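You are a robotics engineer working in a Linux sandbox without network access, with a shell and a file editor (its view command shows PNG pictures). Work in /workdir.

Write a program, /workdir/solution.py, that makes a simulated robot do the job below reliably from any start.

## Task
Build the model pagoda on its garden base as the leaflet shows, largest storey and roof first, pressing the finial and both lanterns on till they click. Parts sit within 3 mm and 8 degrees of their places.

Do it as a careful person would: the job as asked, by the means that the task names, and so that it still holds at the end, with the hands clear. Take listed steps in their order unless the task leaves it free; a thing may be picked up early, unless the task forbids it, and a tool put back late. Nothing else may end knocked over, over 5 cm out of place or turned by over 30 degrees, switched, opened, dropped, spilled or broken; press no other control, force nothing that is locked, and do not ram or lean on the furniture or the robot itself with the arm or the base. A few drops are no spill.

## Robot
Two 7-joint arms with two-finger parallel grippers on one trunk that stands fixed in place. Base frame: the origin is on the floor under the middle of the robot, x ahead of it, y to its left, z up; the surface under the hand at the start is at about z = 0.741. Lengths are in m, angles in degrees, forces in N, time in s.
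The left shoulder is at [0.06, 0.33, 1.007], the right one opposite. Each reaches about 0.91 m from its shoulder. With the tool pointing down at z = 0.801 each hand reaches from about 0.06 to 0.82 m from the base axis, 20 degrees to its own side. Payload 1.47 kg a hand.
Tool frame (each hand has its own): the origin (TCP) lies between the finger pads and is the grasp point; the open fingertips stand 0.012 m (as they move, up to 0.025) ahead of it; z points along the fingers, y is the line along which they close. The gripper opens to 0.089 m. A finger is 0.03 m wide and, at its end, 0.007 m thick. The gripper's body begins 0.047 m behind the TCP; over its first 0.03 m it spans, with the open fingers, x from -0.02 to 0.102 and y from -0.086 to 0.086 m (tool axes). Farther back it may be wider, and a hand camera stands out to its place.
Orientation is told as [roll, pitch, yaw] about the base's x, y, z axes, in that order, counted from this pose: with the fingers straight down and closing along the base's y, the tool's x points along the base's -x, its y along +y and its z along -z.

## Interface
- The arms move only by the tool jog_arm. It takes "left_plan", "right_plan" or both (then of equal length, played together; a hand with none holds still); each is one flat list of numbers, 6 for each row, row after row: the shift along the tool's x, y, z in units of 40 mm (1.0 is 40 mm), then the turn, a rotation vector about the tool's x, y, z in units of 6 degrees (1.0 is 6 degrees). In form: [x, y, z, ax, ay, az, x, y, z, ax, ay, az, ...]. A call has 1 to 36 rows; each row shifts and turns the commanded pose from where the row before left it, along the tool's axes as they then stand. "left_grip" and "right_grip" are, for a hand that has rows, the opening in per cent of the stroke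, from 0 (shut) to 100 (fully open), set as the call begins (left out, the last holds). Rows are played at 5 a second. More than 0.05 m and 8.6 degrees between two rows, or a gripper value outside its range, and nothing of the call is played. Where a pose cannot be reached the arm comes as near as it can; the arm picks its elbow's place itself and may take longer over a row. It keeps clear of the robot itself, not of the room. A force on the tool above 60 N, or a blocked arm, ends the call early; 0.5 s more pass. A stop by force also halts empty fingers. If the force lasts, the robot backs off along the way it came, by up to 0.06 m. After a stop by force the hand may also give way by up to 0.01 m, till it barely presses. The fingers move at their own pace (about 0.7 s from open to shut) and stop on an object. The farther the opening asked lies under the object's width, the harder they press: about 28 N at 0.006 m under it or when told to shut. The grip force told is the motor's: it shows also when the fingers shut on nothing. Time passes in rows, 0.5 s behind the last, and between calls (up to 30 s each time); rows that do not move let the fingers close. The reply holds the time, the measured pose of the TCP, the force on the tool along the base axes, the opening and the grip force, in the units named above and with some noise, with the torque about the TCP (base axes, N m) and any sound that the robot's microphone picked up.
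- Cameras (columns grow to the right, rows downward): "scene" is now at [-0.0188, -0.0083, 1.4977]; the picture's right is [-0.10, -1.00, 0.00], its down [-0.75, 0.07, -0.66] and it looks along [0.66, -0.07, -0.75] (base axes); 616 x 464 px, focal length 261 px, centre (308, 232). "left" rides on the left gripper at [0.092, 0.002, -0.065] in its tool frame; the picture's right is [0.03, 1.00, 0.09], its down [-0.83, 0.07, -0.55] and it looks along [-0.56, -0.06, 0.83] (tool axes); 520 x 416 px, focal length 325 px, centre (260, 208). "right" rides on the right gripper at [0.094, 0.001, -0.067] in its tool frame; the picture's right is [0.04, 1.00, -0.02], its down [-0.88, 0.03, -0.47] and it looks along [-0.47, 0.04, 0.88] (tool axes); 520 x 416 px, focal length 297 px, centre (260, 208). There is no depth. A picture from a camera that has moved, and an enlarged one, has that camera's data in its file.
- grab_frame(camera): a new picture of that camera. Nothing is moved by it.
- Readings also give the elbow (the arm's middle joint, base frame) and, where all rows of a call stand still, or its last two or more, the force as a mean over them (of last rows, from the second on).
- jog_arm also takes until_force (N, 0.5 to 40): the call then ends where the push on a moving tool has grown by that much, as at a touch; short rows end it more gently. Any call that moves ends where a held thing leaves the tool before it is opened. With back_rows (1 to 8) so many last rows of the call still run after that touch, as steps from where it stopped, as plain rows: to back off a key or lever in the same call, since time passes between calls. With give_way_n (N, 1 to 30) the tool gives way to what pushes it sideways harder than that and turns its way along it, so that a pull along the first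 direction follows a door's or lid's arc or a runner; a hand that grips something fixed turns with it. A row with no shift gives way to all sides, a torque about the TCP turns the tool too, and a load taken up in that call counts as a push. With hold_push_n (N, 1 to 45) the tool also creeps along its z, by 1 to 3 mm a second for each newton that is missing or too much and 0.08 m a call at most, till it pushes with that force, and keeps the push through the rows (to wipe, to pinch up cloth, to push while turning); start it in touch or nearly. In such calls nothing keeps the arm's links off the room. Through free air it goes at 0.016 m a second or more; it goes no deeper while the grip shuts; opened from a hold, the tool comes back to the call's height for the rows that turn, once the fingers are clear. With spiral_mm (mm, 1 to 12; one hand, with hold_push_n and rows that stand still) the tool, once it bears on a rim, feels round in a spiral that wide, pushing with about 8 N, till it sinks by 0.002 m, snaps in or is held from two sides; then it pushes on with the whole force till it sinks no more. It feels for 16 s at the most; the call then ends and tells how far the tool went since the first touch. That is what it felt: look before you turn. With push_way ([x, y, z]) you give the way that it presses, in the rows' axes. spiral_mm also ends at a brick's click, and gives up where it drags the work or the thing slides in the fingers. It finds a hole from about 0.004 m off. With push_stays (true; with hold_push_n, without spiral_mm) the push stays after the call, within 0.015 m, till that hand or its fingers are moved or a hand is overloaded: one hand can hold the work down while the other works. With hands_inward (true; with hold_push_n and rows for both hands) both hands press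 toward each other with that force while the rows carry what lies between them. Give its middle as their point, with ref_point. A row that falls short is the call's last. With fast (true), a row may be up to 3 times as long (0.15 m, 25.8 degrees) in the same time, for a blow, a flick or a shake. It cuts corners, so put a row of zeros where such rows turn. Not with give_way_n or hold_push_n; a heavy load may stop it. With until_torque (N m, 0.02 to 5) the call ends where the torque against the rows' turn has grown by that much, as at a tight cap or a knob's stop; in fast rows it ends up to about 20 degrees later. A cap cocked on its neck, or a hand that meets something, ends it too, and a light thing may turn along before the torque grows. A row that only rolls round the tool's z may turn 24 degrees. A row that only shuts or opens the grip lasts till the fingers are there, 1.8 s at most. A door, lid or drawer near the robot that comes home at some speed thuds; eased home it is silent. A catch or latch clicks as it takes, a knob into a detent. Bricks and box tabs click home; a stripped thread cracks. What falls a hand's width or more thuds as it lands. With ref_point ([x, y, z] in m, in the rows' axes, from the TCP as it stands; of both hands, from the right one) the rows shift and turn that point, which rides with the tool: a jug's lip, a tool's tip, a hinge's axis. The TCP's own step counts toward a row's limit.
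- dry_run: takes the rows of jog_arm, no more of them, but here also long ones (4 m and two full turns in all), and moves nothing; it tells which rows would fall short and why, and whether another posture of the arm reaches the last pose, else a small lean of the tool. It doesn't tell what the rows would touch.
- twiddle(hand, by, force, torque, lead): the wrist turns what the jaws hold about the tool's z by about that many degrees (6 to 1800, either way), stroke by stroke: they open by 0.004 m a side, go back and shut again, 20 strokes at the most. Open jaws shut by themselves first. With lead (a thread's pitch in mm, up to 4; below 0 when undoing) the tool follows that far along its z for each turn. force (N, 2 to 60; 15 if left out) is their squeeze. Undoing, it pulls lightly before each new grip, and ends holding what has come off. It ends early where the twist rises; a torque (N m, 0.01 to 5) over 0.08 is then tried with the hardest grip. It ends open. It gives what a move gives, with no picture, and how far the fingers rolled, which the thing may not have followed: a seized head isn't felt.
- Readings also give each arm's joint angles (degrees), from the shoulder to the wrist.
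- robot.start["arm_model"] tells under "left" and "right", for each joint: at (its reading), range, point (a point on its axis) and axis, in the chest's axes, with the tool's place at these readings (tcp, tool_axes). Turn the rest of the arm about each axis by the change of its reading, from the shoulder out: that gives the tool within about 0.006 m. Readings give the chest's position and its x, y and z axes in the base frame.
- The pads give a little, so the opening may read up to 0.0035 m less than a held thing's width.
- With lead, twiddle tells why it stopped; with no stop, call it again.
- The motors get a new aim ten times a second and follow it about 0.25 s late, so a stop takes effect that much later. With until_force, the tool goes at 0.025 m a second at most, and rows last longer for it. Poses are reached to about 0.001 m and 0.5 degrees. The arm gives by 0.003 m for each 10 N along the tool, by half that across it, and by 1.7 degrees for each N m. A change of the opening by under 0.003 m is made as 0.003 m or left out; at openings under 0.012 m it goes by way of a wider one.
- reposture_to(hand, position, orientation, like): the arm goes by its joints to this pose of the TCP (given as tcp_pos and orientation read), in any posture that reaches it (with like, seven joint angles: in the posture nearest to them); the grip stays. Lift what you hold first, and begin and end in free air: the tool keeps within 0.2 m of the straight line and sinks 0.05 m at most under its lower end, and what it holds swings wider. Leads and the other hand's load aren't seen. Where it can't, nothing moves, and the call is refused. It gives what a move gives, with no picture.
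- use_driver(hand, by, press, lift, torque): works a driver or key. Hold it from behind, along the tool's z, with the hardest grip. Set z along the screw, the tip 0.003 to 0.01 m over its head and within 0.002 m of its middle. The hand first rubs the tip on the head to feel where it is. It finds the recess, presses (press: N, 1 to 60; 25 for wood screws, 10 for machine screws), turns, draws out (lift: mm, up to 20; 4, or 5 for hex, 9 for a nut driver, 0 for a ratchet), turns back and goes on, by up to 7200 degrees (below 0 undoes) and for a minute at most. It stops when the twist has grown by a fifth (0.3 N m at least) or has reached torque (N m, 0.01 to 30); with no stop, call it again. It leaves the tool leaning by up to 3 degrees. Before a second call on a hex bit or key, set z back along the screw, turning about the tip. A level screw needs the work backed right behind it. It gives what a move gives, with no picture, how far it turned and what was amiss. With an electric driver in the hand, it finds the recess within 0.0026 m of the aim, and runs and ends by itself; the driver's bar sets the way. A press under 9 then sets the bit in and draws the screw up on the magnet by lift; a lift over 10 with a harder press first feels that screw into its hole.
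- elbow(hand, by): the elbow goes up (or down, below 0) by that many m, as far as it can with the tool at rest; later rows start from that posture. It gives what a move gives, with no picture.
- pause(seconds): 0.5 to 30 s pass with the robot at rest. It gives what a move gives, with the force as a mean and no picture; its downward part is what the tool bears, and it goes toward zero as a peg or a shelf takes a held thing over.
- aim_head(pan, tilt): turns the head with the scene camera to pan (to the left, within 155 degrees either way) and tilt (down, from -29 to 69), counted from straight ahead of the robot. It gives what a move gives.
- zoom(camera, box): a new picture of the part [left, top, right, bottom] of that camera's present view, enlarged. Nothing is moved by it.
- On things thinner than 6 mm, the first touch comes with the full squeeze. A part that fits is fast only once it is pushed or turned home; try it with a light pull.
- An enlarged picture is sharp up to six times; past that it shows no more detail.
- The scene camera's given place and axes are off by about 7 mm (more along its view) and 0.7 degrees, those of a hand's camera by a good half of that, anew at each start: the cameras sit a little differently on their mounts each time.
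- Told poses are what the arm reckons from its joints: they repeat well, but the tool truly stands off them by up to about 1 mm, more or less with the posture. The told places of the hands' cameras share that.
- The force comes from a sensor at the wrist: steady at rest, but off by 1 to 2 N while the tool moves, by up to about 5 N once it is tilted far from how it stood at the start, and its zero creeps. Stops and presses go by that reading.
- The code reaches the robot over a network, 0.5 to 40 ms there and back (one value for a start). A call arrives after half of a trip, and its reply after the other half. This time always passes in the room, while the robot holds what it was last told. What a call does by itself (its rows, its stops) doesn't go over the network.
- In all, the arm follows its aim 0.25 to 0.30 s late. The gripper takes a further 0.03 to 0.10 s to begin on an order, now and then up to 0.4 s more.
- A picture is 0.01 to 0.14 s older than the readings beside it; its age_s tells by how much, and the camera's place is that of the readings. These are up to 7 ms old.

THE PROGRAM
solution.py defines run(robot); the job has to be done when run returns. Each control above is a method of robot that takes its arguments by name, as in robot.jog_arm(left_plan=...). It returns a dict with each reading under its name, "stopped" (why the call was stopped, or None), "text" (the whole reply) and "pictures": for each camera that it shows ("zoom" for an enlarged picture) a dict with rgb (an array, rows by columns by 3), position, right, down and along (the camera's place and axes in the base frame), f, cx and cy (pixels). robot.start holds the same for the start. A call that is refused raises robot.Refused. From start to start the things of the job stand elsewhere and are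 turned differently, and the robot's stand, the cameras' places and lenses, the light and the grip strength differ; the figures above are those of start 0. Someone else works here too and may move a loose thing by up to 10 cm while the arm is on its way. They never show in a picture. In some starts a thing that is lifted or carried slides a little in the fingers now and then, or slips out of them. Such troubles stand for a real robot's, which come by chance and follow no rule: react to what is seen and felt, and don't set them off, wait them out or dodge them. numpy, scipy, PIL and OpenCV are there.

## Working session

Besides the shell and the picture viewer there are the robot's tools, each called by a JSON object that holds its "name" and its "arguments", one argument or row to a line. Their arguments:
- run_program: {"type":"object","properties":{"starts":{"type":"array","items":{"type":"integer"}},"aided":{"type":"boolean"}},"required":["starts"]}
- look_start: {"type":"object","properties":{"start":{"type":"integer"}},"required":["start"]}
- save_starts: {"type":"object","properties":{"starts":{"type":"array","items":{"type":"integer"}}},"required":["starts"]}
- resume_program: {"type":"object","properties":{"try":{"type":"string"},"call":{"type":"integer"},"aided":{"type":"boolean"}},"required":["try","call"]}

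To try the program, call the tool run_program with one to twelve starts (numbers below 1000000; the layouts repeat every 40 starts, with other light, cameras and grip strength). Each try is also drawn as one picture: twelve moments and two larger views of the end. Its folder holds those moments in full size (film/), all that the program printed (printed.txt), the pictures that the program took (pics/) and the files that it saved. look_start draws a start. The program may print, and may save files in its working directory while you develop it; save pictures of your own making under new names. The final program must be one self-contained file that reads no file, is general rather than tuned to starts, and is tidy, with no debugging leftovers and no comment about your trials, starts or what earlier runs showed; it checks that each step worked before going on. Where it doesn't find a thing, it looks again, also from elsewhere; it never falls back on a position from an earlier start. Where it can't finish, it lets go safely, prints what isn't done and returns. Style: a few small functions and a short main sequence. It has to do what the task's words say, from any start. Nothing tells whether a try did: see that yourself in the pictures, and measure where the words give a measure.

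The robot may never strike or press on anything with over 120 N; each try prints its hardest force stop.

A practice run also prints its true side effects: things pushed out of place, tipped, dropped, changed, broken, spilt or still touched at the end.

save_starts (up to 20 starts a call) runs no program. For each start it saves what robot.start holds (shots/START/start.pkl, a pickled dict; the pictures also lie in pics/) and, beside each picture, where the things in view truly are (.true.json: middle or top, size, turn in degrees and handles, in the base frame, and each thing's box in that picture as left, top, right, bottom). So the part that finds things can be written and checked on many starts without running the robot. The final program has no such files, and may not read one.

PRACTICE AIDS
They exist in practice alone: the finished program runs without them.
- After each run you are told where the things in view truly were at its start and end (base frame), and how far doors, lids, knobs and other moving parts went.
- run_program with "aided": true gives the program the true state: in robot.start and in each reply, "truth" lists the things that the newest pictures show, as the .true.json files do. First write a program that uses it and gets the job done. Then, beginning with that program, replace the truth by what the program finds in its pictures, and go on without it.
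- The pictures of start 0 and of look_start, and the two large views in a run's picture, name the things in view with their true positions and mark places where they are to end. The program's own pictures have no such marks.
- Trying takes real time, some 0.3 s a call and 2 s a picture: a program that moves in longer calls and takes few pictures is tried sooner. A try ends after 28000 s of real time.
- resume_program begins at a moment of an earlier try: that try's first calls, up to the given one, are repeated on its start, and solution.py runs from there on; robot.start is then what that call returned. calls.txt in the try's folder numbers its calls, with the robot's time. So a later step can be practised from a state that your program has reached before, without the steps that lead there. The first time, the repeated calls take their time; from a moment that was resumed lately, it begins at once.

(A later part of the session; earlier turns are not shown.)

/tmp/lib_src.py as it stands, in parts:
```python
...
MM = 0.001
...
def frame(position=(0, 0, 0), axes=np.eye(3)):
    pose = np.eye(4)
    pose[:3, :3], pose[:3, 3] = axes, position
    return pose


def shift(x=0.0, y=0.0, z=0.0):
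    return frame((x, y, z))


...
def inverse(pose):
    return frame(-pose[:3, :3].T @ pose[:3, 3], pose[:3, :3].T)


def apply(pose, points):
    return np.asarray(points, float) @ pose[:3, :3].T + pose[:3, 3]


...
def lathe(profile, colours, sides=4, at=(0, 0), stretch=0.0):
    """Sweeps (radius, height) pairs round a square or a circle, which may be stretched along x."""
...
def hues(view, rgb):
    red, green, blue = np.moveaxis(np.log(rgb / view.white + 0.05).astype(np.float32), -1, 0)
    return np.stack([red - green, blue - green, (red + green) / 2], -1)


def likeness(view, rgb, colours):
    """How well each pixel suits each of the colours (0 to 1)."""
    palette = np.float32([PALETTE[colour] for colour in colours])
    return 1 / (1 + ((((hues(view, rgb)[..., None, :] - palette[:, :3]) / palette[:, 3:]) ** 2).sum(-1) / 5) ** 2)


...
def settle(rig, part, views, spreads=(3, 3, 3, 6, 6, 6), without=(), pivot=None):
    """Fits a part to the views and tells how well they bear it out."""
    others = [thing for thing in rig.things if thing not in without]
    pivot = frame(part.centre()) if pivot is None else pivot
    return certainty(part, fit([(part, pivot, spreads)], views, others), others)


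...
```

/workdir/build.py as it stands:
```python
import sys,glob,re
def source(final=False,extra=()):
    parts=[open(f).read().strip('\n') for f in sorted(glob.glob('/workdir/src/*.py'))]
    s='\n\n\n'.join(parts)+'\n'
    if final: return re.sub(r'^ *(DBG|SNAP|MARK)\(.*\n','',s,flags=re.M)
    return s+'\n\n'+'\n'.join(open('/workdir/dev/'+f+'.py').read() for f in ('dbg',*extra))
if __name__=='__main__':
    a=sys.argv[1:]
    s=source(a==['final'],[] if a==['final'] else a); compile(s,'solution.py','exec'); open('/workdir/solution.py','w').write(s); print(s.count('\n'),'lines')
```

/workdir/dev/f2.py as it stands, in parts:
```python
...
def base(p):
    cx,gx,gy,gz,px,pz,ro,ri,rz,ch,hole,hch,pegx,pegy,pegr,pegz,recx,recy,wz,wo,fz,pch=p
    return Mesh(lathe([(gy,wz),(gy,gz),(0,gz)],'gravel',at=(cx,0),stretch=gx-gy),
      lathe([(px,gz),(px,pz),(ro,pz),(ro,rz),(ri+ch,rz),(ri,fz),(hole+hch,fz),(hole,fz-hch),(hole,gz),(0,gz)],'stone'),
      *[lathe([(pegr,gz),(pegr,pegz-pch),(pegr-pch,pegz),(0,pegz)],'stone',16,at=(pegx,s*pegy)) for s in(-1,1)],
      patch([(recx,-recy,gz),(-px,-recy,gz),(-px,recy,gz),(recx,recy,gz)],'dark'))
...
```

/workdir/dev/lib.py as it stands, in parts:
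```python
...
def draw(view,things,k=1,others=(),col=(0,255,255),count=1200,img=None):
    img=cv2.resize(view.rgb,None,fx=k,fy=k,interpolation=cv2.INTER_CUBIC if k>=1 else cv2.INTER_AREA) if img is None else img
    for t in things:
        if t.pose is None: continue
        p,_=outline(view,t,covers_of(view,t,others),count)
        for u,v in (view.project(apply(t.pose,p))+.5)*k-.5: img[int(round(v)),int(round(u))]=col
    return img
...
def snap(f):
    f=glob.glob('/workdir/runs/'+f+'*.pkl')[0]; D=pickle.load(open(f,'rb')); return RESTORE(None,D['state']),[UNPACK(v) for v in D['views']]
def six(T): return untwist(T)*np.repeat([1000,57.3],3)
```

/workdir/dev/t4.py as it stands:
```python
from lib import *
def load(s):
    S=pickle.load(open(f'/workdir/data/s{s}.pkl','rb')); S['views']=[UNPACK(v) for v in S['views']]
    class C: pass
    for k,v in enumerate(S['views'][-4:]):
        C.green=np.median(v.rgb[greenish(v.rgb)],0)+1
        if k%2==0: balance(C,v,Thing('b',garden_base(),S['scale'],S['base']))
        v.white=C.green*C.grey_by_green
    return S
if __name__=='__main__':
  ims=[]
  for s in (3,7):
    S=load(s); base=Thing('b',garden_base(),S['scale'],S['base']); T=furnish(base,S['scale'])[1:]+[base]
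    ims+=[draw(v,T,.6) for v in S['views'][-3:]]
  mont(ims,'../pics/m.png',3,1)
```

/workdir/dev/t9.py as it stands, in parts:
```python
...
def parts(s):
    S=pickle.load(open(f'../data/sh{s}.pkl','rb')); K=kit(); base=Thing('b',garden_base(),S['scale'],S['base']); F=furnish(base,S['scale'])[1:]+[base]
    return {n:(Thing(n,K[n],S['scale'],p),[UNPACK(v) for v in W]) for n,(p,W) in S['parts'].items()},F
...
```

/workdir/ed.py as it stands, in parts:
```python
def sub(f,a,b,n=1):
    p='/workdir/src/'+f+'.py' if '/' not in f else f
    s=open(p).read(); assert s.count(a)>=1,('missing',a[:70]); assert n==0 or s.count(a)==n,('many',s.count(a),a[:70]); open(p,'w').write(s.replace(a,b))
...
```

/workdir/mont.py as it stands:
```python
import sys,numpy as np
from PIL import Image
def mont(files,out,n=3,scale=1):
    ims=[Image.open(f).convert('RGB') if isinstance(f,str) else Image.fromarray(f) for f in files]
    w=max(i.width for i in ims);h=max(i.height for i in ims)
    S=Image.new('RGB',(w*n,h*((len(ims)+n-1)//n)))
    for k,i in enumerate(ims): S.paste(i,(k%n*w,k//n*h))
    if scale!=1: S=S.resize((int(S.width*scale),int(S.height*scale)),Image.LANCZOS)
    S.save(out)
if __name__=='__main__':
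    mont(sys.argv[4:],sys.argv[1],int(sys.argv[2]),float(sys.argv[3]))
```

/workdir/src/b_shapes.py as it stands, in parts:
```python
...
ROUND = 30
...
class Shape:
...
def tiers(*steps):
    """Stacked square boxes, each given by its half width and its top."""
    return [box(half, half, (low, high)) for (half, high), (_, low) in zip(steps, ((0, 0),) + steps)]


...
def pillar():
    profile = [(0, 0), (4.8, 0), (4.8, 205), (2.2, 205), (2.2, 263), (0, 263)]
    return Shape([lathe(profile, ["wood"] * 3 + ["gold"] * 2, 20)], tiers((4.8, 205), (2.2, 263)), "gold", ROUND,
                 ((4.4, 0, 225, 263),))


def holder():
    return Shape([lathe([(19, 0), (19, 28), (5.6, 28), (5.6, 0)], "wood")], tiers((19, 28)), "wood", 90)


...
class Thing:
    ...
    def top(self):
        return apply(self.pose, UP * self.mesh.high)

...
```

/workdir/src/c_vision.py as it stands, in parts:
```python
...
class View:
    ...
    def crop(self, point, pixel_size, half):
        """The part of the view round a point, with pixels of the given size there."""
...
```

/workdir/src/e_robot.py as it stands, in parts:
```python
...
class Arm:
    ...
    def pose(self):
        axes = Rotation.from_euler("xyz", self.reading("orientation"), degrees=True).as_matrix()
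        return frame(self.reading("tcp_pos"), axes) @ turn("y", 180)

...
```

View /workdir/pics/m.png

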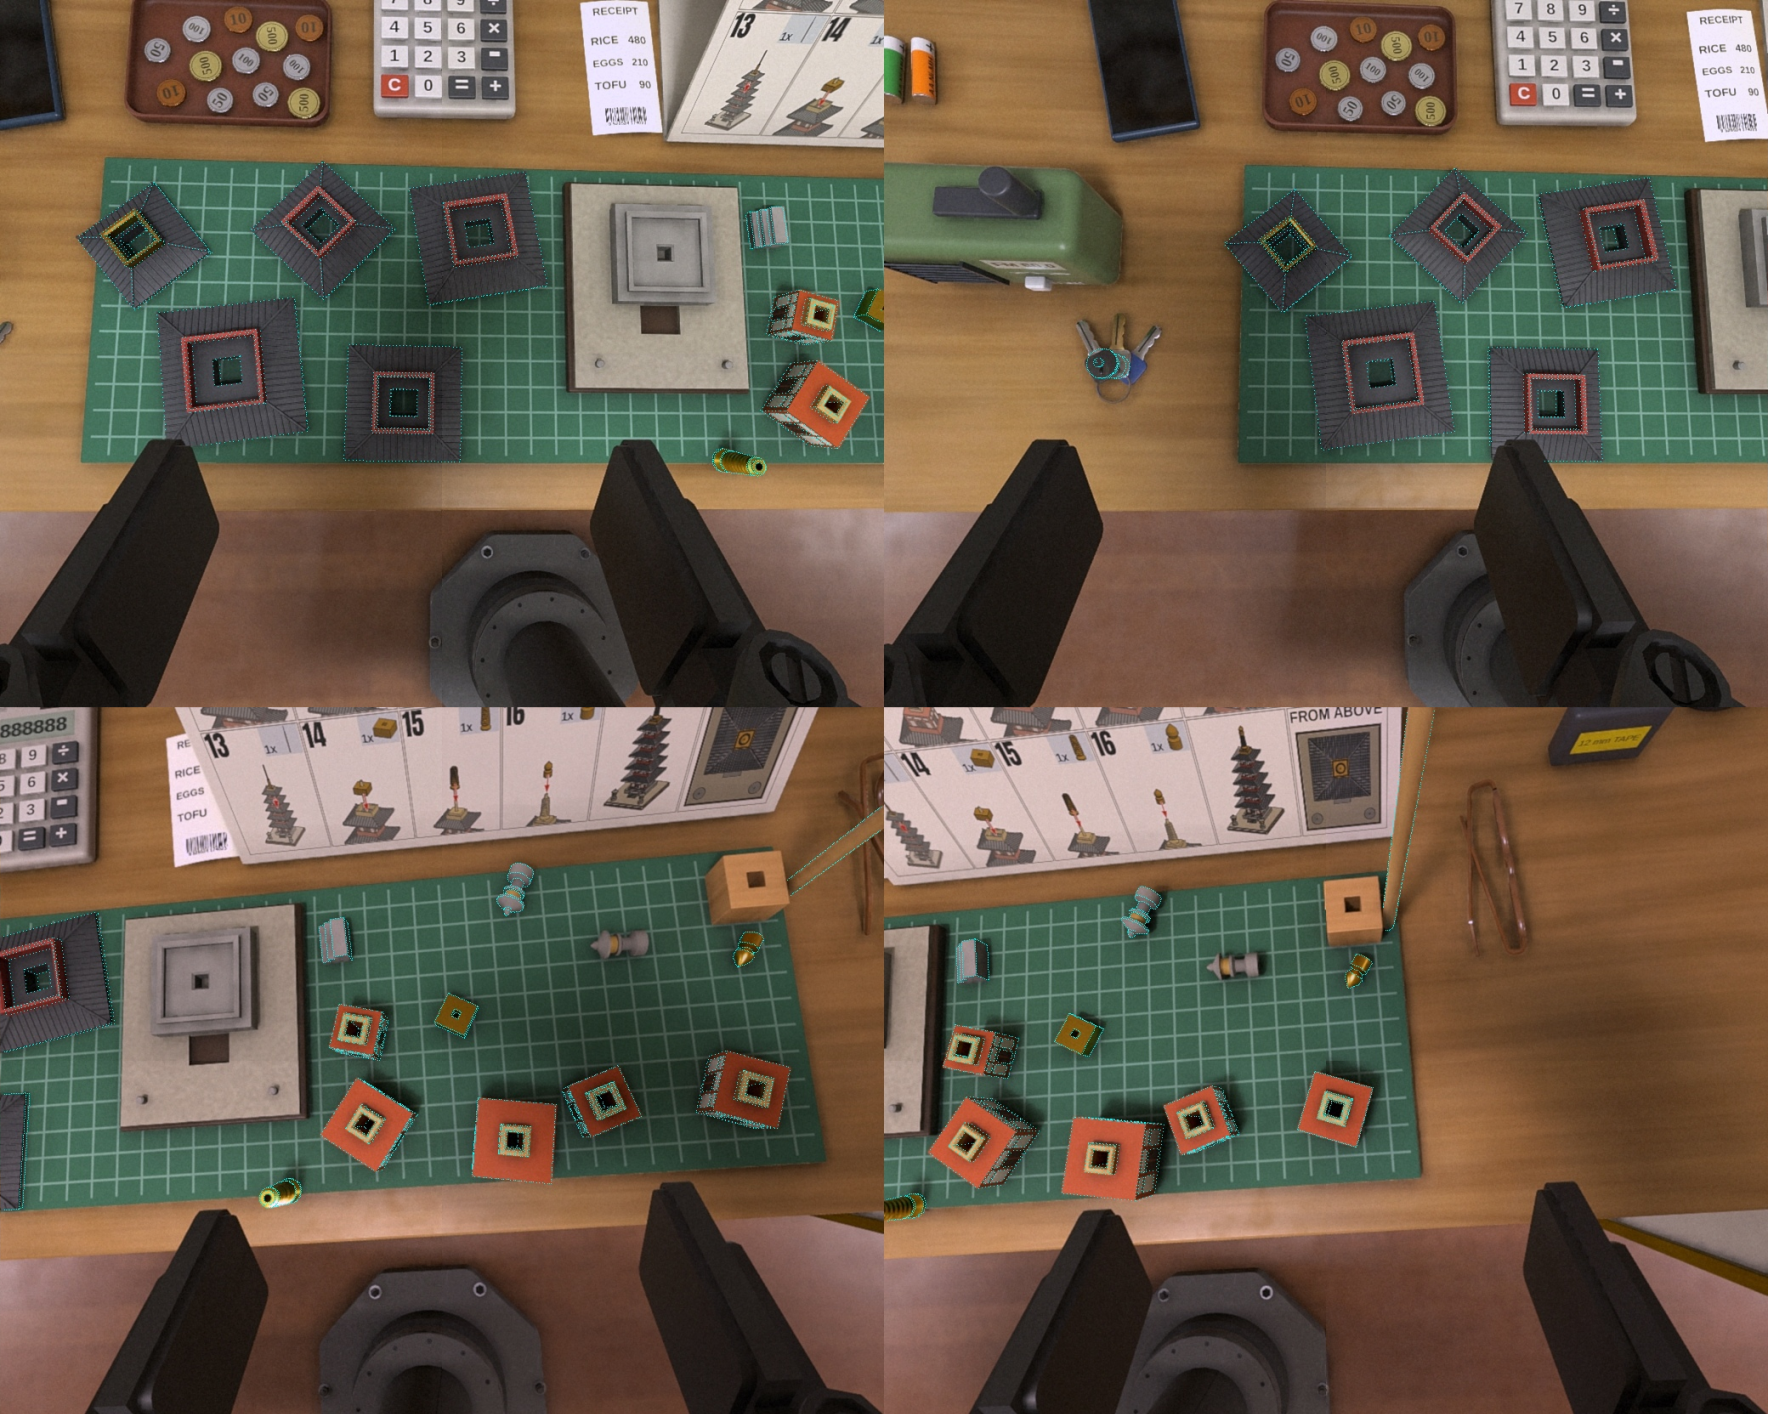

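```bash
cd /workdir/dev && cat > u1.py <<'E'
from lib import *
rig,V=snap('027_start3/s001')
for v in V[2:]:
    print('white',v.white)
    for name,(u,w) in dict(l2=((632,244),(1245-884,964-707)),l1=((520,875-707),(1148-884,897-707)),stair=((335,940-707),(972-884,960-707)),plinth=((220,1000-707),(0,0))).items():
        pass
k=1/.85
for v,pts in ((V[2],dict(l2=(638,943-707),l2b=(603,945-707),l1=(520,875-707),stair=(335,940-707),plinth=(220,1000-707),mat=(440,920-707),mat2=(640,1000-707))),(V[3],dict(l2=(1250-884,964-707),l2b=(1219-884,966-707),l1=(1148-884,897-707),stair=(972-884,960-707),mat=(1050-884,940-707),mat2=(1250-884,1020-707)))):
    for n,(u,w) in pts.items():
        rgb=v.rgb[int(w*k)-2:int(w*k)+3,int(u*k)-2:int(u*k)+3].mean((0,1))
        print(n,rgb,hues(v,rgb),likeness(v,rgb,['stone']))
E
python3 u1.py; cat t6.py | head -30
```

```text
white [70.448 59.571 54.337]
white [78.806 68.791 61.425]
l2 [113.28  99.72  97.96] [-0.039  0.072  0.525] [0.599]
l2b [115.36 103.28 101.56] [-0.055  0.073  0.551] [0.541]
l1 [119.68 107.92 107.84] [-0.062  0.089  0.59 ] [0.442]
stair [149.16 133.24 134.24] [-0.054  0.097  0.8  ] [0.316]
plinth [144.16 131.04 129.4 ] [-0.071  0.078  0.775] [0.351]
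mat [ 84.36 115.52 100.2 ] [-0.467 -0.049  0.454] [0.011]
mat2 [39.32 58.28 44.8 ] [-0.525 -0.162 -0.235] [0.007]
l2 [151.28 134.72 133.24] [-0.019  0.1    0.688] [0.406]
l2b [117.6   97.52  81.64] [ 0.05  -0.062  0.408] [0.762]
l1 [129.4  114.52 111.  ] [-0.013  0.08   0.533] [0.594]
stair [159.28 143.08 144.36] [-0.028  0.119  0.742] [0.307]
mat [ 93.32 124.88 108.36] [-0.413 -0.028  0.417] [0.018]
mat2 [ 89.68 120.04 104.88] [-0.413 -0.021  0.379] [0.019]
from t4 import *
from tab2 import truth
import collections
def true_parts(s,k):
    T=truth(s); K=kit(); out={}
    for t in T:
        n=t['name']; w=t.get('size',[0])[0]/k/2*1e3
        if 'storey' in n: n='storey %d'%(1+np.argmin(abs(np.array([24.95,22.55,20.2,17.85,15.45])-w)))
        elif 'roof' in n: n='roof %d'%(1+np.argmin(abs(np.array([49.7,45.8,42,38.1,34.3])-w)))
        elif 'lantern' in n: n='right lantern' if 'left lantern' in out else 'left lantern'
        else: n={'heart pillar':'pillar','stone stair':'stair','spire finial':'finial'}.get(n,n)
        if n in K:
            p=Thing(n,K[n],k); p.pose=frame(t['centre'])@turn('z',t['yaw']+(90 if n=='stair' else 0))@frame(-p.middle); p.tilt=t['tilt']; out[n]=p
    return out
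if __name__=='__main__':
  D=collections.defaultdict(list)
  for s in (7,38,9,10,23,36,29,31,2,18,3):
    S=load(s); V=S['views'][-4:]; P=true_parts(s,S['scale']); P['b']=Thing('b',garden_base(),S['scale'],S['base']); P['b'].tilt=0
    for p in P.values():
        if p.tilt: continue
        for v in V:
            cs=sorted(set(p.mesh.colours)-{'any'}); sp=template(v,p,covers_of(v,p,list(P.values())),cs)[1]
            if len(sp):
                r,g,b=np.log(sample(cv2.blur(v.rgb,(3,3)),sp[:,:2])/v.white+.05).T
                for i,c in enumerate(cs): D[c,p.name.split()[0 if p.name[-1].isdigit() else -1]]+=list(np.c_[r-g,b-g,(r+g)/2][sp[:,2]==8+i])
    for v in V:
        px=v.project(apply(S['base'],[(x,y,-.007) for x in(-.175,.088) for y in np.arange(-.5,.5,.01)])); r,g,b=np.log(sample(v.rgb,px[v.inside(px)])/v.white+.05).T; D['desk','']+=list(np.c_[r-g,b-g,(r+g)/2])
        px=v.project(apply(S['base'],[(x,y,0) for x in(-.13,-.11) for y in np.arange(-.06,.06,.003)])); px=px[v.inside(px)]
        if len(px): r,g,b=np.log(sample(v.rgb,px)/v.white+.05).T; D['green','']+=list(np.c_[r-g,b-g,(r+g)/2])
  for k in [k for k in sorted(D) if len(D[k])]: a=np.array(D[k]); DBG(k,len(a),*np.percentile(a,[10,50,90],axis=0).T)
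```

```bash
cd /workdir/dev && cat > u2.py <<'E'
from lib import *
for f in sorted(glob.glob('/workdir/runs/*/state00.pkl')):
    S=pickle.load(open(f,'rb'))
    print(f.split('/')[3],*[np.round(c[2],2) for c in S['cams']],*[np.round(c[1]) for c in S['cams']])
E
python3 u2.py; ls ../data; cat t4.py | head -20
```

```text
015_start10 [2.59 1.65 1.88] [2.4  1.53 1.68] [2.43 1.56 1.69] [62. 95. 86.] [58. 94. 75.] [55. 79. 74.]
015_start3 [2.48 1.44 1.42] [1.92 1.2  1.42] [1.17 0.71 0.81] [ 60 100  85] [ 69. 108.  85.] [65. 97. 78.]
016_start10 [2.59 1.65 1.88] [2.4  1.53 1.68] [2.43 1.56 1.69] [62. 95. 86.] [58. 94. 75.] [55. 79. 74.]
017_start3 [2.48 1.44 1.42] [1.92 1.2  1.42] [1.17 0.71 0.81] [ 60 100  85] [ 69. 108.  85.] [65. 97. 78.]
019_start10 [2.6  1.65 1.86] [2.35 1.49 1.63] [2.57 1.64 1.82] [62. 95. 86.] [ 64. 103.  83.] [56. 80. 75.]
019_start3 [2.52 1.46 1.45] [1.95 1.23 1.47] [1.18 0.7  0.8 ] [ 60 100  85] [ 75. 119.  94.] [67. 98. 79.]
019_start38 [2.32 1.45 1.77] [2.15 1.35 1.52] [1.85 1.11 1.29] [ 64. 101.  79.] [ 70. 107.  97.] [ 60. 110.  84.]
019_start9 [2.22 1.24 1.41] [2.09 1.46 1.69] [2.03 1.33 1.56] [ 60 100  85] [67. 94. 80.] [ 63. 101.  76.]
022_start10 [2.58 1.65 1.87] [2.32 1.5  1.66] [2.56 1.66 1.82] [62. 95. 86.] [58. 93. 74.] [53. 77. 71.]
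022_start3 [2.49 1.45 1.44] [1.92 1.2  1.46] [1.18 0.69 0.8 ] [ 60 100  85] [61. 97. 76.] [65. 96. 77.]
022_start31 [2.4  1.44 1.49] [2.1  1.45 1.65] [2.01 1.32 1.52] [ 60 100  85] [ 86. 123.  93.] [56. 93. 79.]
022_start38 [2.32 1.45 1.77] [2.14 1.35 1.54] [1.86 1.09 1.3 ] [ 64. 101.  79.] [ 74. 114. 104.] [ 60. 110.  85.]
024_start10 [2.6  1.65 1.85] [2.34 1.47 1.62] [2.58 1.65 1.82] [62. 95. 87.] [ 65. 105.  83.] [55. 79. 74.]
024_start3 [2.5  1.46 1.44] [1.96 1.23 1.45] [1.21 0.7  0.81] [ 60 100  85] [ 72. 111.  88.] [ 71. 105.  85.]
024_start38 [2.33 1.45 1.77] [2.13 1.36 1.51] [1.9  1.11 1.32] [ 64. 101.  79.] [ 72. 111. 101.] [ 58. 106.  81.]
025_start10 [2.6  1.65 1.87] [2.35 1.51 1.65] [1.45 0.9  0.91] [62. 95. 86.] [56. 93. 76.] [54. 78. 73.]
025_start3 [2.5  1.46 1.44] [1.9  1.19 1.43] [1.18 0.72 0.81] [ 60 100  85] [ 65. 102.  81.] [62. 92. 74.]
025_start38 [2.33 1.45 1.77] [2.18 1.35 1.52] [2.42 1.43 1.76] [ 64. 101.  79.] [ 68. 106.  96.] [ 64. 117.  90.]
026_start10 [2.57 1.66 1.86] [2.32 1.5  1.63] [1.53 0.94 0.98] [63. 96. 88.] [57. 95. 78.] [52. 75. 70.]
027_start10 [2.6  1.65 1.85] [2.35 1.5  1.65] [1.47 0.9  0.92] [62. 95. 87.] [ 61. 100.  82.] [54. 77. 73.]
027_start3 [2.5  1.46 1.44] [1.93 1.2  1.46] [1.19 0.71 0.79] [ 60 100  85] [ 66. 103.  81.] [66. 97. 78.]
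p10.pkl
p18.pkl
p2.pkl
p23.pkl
p29.pkl
p3.pkl
p31.pkl
p36.pkl
p38.pkl
p7.pkl
p9.pkl
s10.pkl
s18.pkl
s2.pkl
s23.pkl
s29.pkl
s3.pkl
s31.pkl
s36.pkl
s38.pkl
s7.pkl
s9.pkl
sh2.pkl
sh38.pkl
from lib import *
def load(s):
    S=pickle.load(open(f'/workdir/data/s{s}.pkl','rb')); S['views']=[UNPACK(v) for v in S['views']]
    class C: pass
    for k,v in enumerate(S['views'][-4:]):
        C.green=np.median(v.rgb[greenish(v.rgb)],0)+1
        if k%2==0: balance(C,v,Thing('b',garden_base(),S['scale'],S['base']))
        v.white=C.green*C.grey_by_green
    return S
if __name__=='__main__':
  ims=[]
  for s in (3,7):
    S=load(s); base=Thing('b',garden_base(),S['scale'],S['base']); T=furnish(base,S['scale'])[1:]+[base]
    ims+=[draw(v,T,.6) for v in S['views'][-3:]]
  mont(ims,'../pics/m.png',3,1)
```

```bash
cd /workdir/dev && ls ../runs/027_start10 | grep -i "pillar.*jpg"; cat show.py; f=$(ls ../runs/027_start10 | grep -i "watch_pillar.*jpg" | head -1 | cut -c1-4); K=1.4 python3 show.py 027_start10/$f
```

```text
s075_inspect_pillar.jpg
s076_hover_pillar.jpg
s077_watch_pillar.jpg
s078_watch_pillar.jpg
s079_watch_pillar.jpg
s080_watch_pillar.jpg
s081_watch_pillar.jpg
s082_watch_pillar.jpg
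s083_watch_pillar.jpg
from lib import *
import os
ims=[]; k=float(os.environ.get('K',1))
for f in sys.argv[1:]:
    n=os.path.basename(glob.glob('/workdir/runs/'+f+'*.pkl')[0])[:-4].split('_')[-1]
    rig,V=snap(f); T=[p for p in rig.parts if p.name.replace(' ','')==n or p in rig.built or os.environ.get('ALL')]
    ims+=[draw(v,[rig.base]+T,k,rig.things,count=300) for v in V]
mont(ims,'../pics/m.png',int(os.environ.get('C',2)),1)
```

View /workdir/pics/m.png

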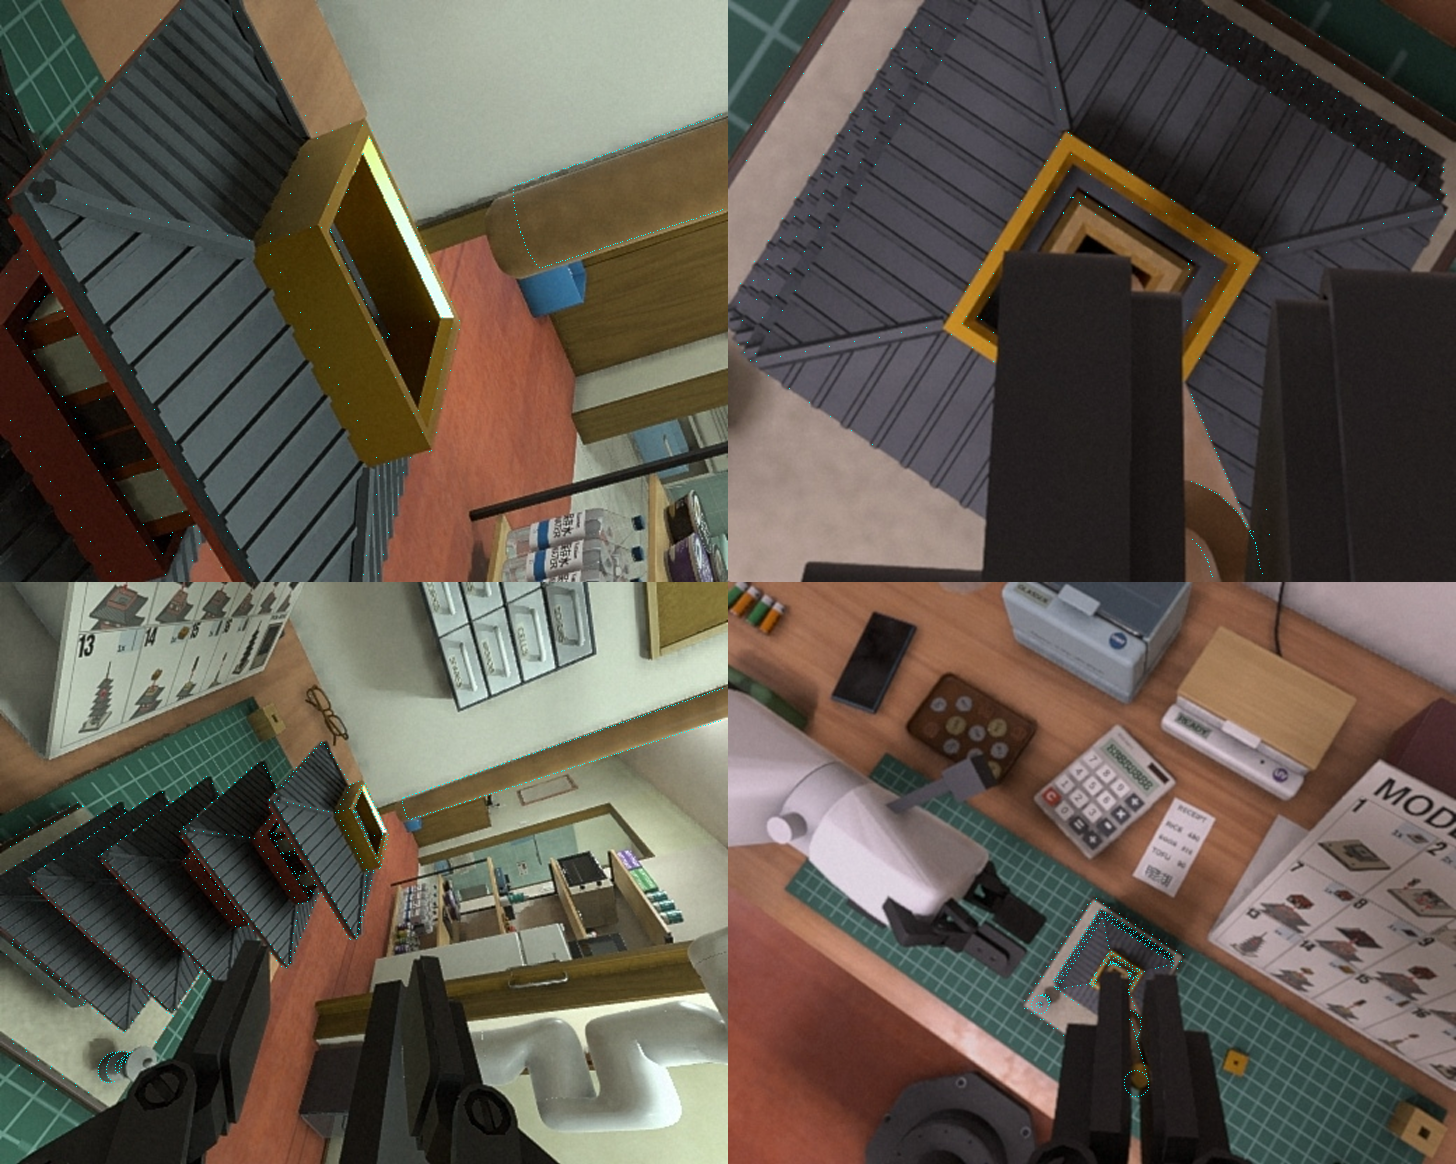

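```bash
cd /workdir/dev && K=1.3 python3 show.py 027_start10/s075 027_start10/s076 ; python3 - <<'E'
from lib import *
rig,V=snap('027_start10/s075'); print(rig.base.mm, rig.base.pose[:3,3], rig.holder.pose[:3,3], rig.parts[13].pose[:3,3])
for f in glob.glob('/workdir/shots/10/pics/*scene*.true.json'):
    T=json.load(open(f))
    for t in (T['things'] if isinstance(T,dict) else T):
        if 'pillar' in t['name'] or 'base' in t['name']: print(t)
    print(T.keys() if isinstance(T,dict) else [t['name'] for t in T])
E
```

```text
0.0009986696360656203 [ 0.691 -0.025  0.756] [ 0.744 -0.41   0.756] [ 0.742 -0.41   0.756]
{'name': 'heart pillar', 'centre': [0.743, -0.41, 0.889], 'size': [0.01, 0.01, 0.263], 'yaw': 60.0, 'tilt': 0, 'foot_top_z': [0.757, 1.02], 'box': [425, 124, 452, 190]}
dict_keys(['time_s', 'things'])
```

View /workdir/pics/m.png

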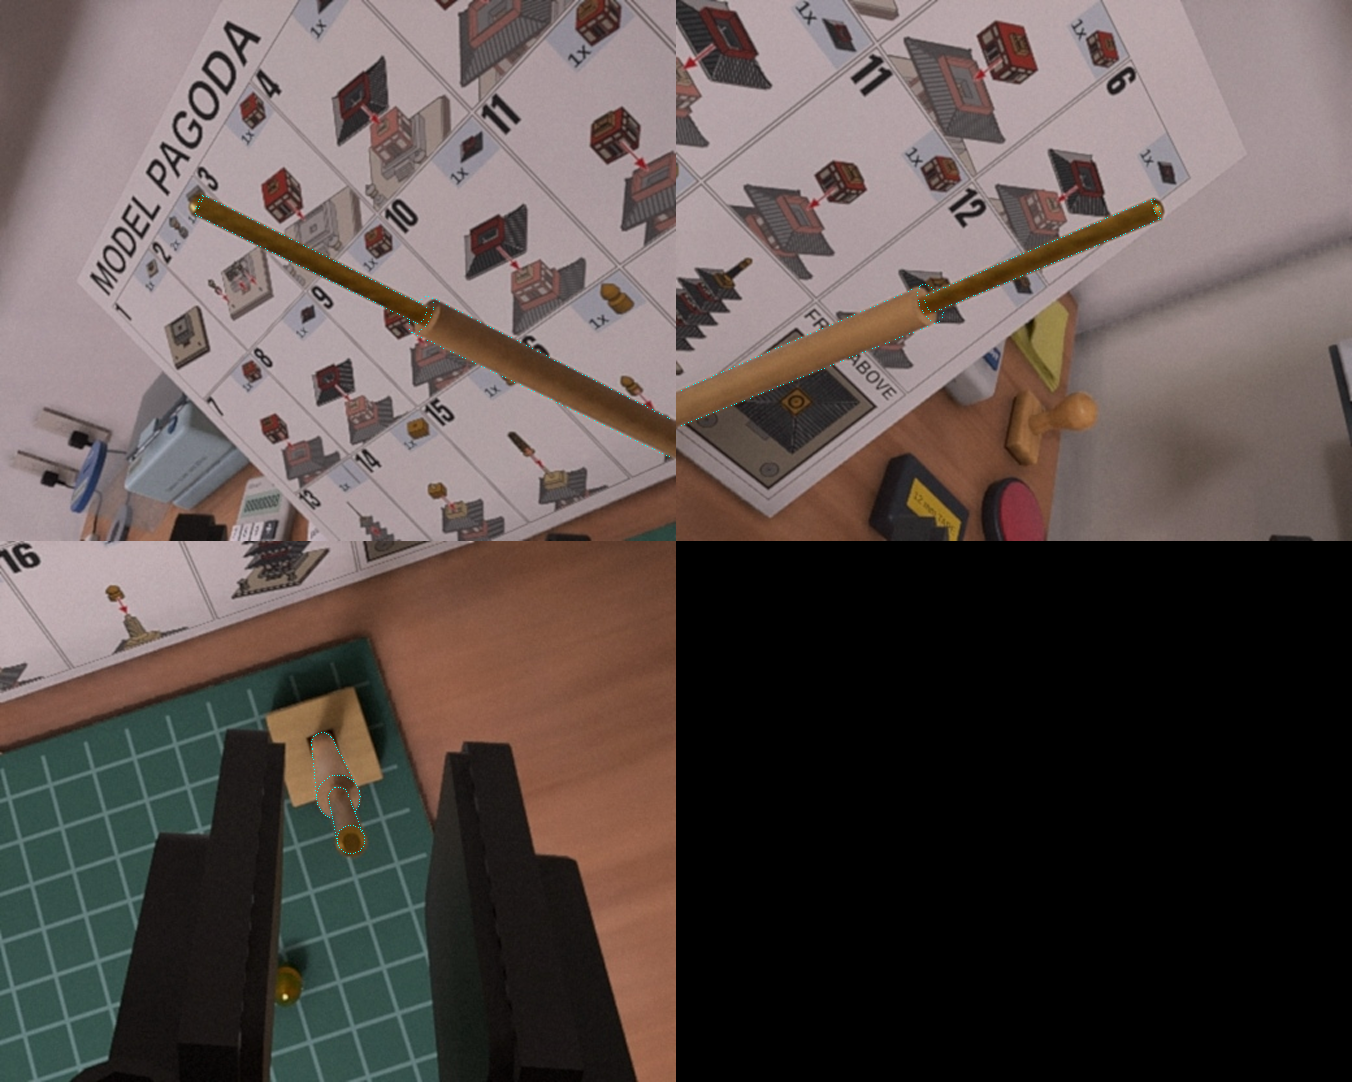

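```bash
cd /workdir && cp -r src bak/src_4 && python3 - <<'E'
from ed import *
sub('src/b_shapes.py','''    profile = [(0, 0), (4.8, 0), (4.8, 205), (2.2, 205), (2.2, 263), (0, 263)]
    return Shape([lathe(profile, ["wood"] * 3 + ["gold"] * 2, 20)], tiers((4.8, 205), (2.2, 263)), "gold", ROUND,
                 ((4.4, 0, 225, 263),))''','''    profile = [(0, 0), (3.6, 0), (4.8, 1.5), (4.8, 204), (2.3, 204), (2.3, 261.7), (1.2, 263.2), (0, 263.2)]
    return Shape([lathe(profile, ["wood"] * 4 + ["gold"] * 3, 20)], tiers((4.8, 204), (2.3, 263.2)), "gold", ROUND,
                 ((4.6, 0, 225, 262),))''')
E
cat ed.py; cd dev; cat > u3.py <<'E'
from lib import *
ims=[]
for f,pts,rad in (('s075',[263,204],9),('s077',[0],12),('s079',[0,204],12),('s080',[0],12)):
    rig,V=snap('027_start10/'+f); p=rig.parts[13]
    if f=='s075': p.pose=p.pose@shift(z=1*MM)
    else: p.pose=p.pose@shift(z=-4.5*MM)
    p0=p.pose
    pivot=rig.arms[1].pose if f!='s075' else frame(p.top())
    s=settle(rig,p,V,(2, 0.5, 2, 1.5, 4, 1.5),pivot=pivot); print(f,s,six(inverse(p0)@p.pose))
    for z in pts:
        for v in V[:2]:
            c=v.crop(apply(p.pose,(0,0,z*p.mm)),rad*MM/180,180); ims.append(draw(c,[p],1,rig.things,count=150))
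mont(ims,'../pics/m.png',4,1)
E
python3 u3.py
```

```text
def sub(f,a,b,n=1):
    p='/workdir/src/'+f+'.py' if '/' not in f else f
    s=open(p).read(); assert s.count(a)>=1,('missing',a[:70]); assert n==0 or s.count(a)==n,('many',s.count(a),a[:70]); open(p,'w').write(s.replace(a,b))
def between(f,a,b,new):
    p='/workdir/src/'+f+'.py' if '/' not in f else f
    s=open(p).read(); i=s.index(a); j=s.index(b,i+1) if b else len(s); open(p,'w').write(s[:i]+new+s[j:])
s075 0.5043804699264083 [ 0.498 -0.424 -0.2   -0.101 -0.09  -0.75 ]
s077 0.38162444619667696 [-8.29   0.134 -1.413  0.236  1.953 -0.831]
s079 0.43821204447493745 [-0.595  0.186  1.305  0.075 -0.071 -0.759]
s080 0.3980806961167043 [-2.84   0.115  0.626  0.067  0.501 -0.696]
```

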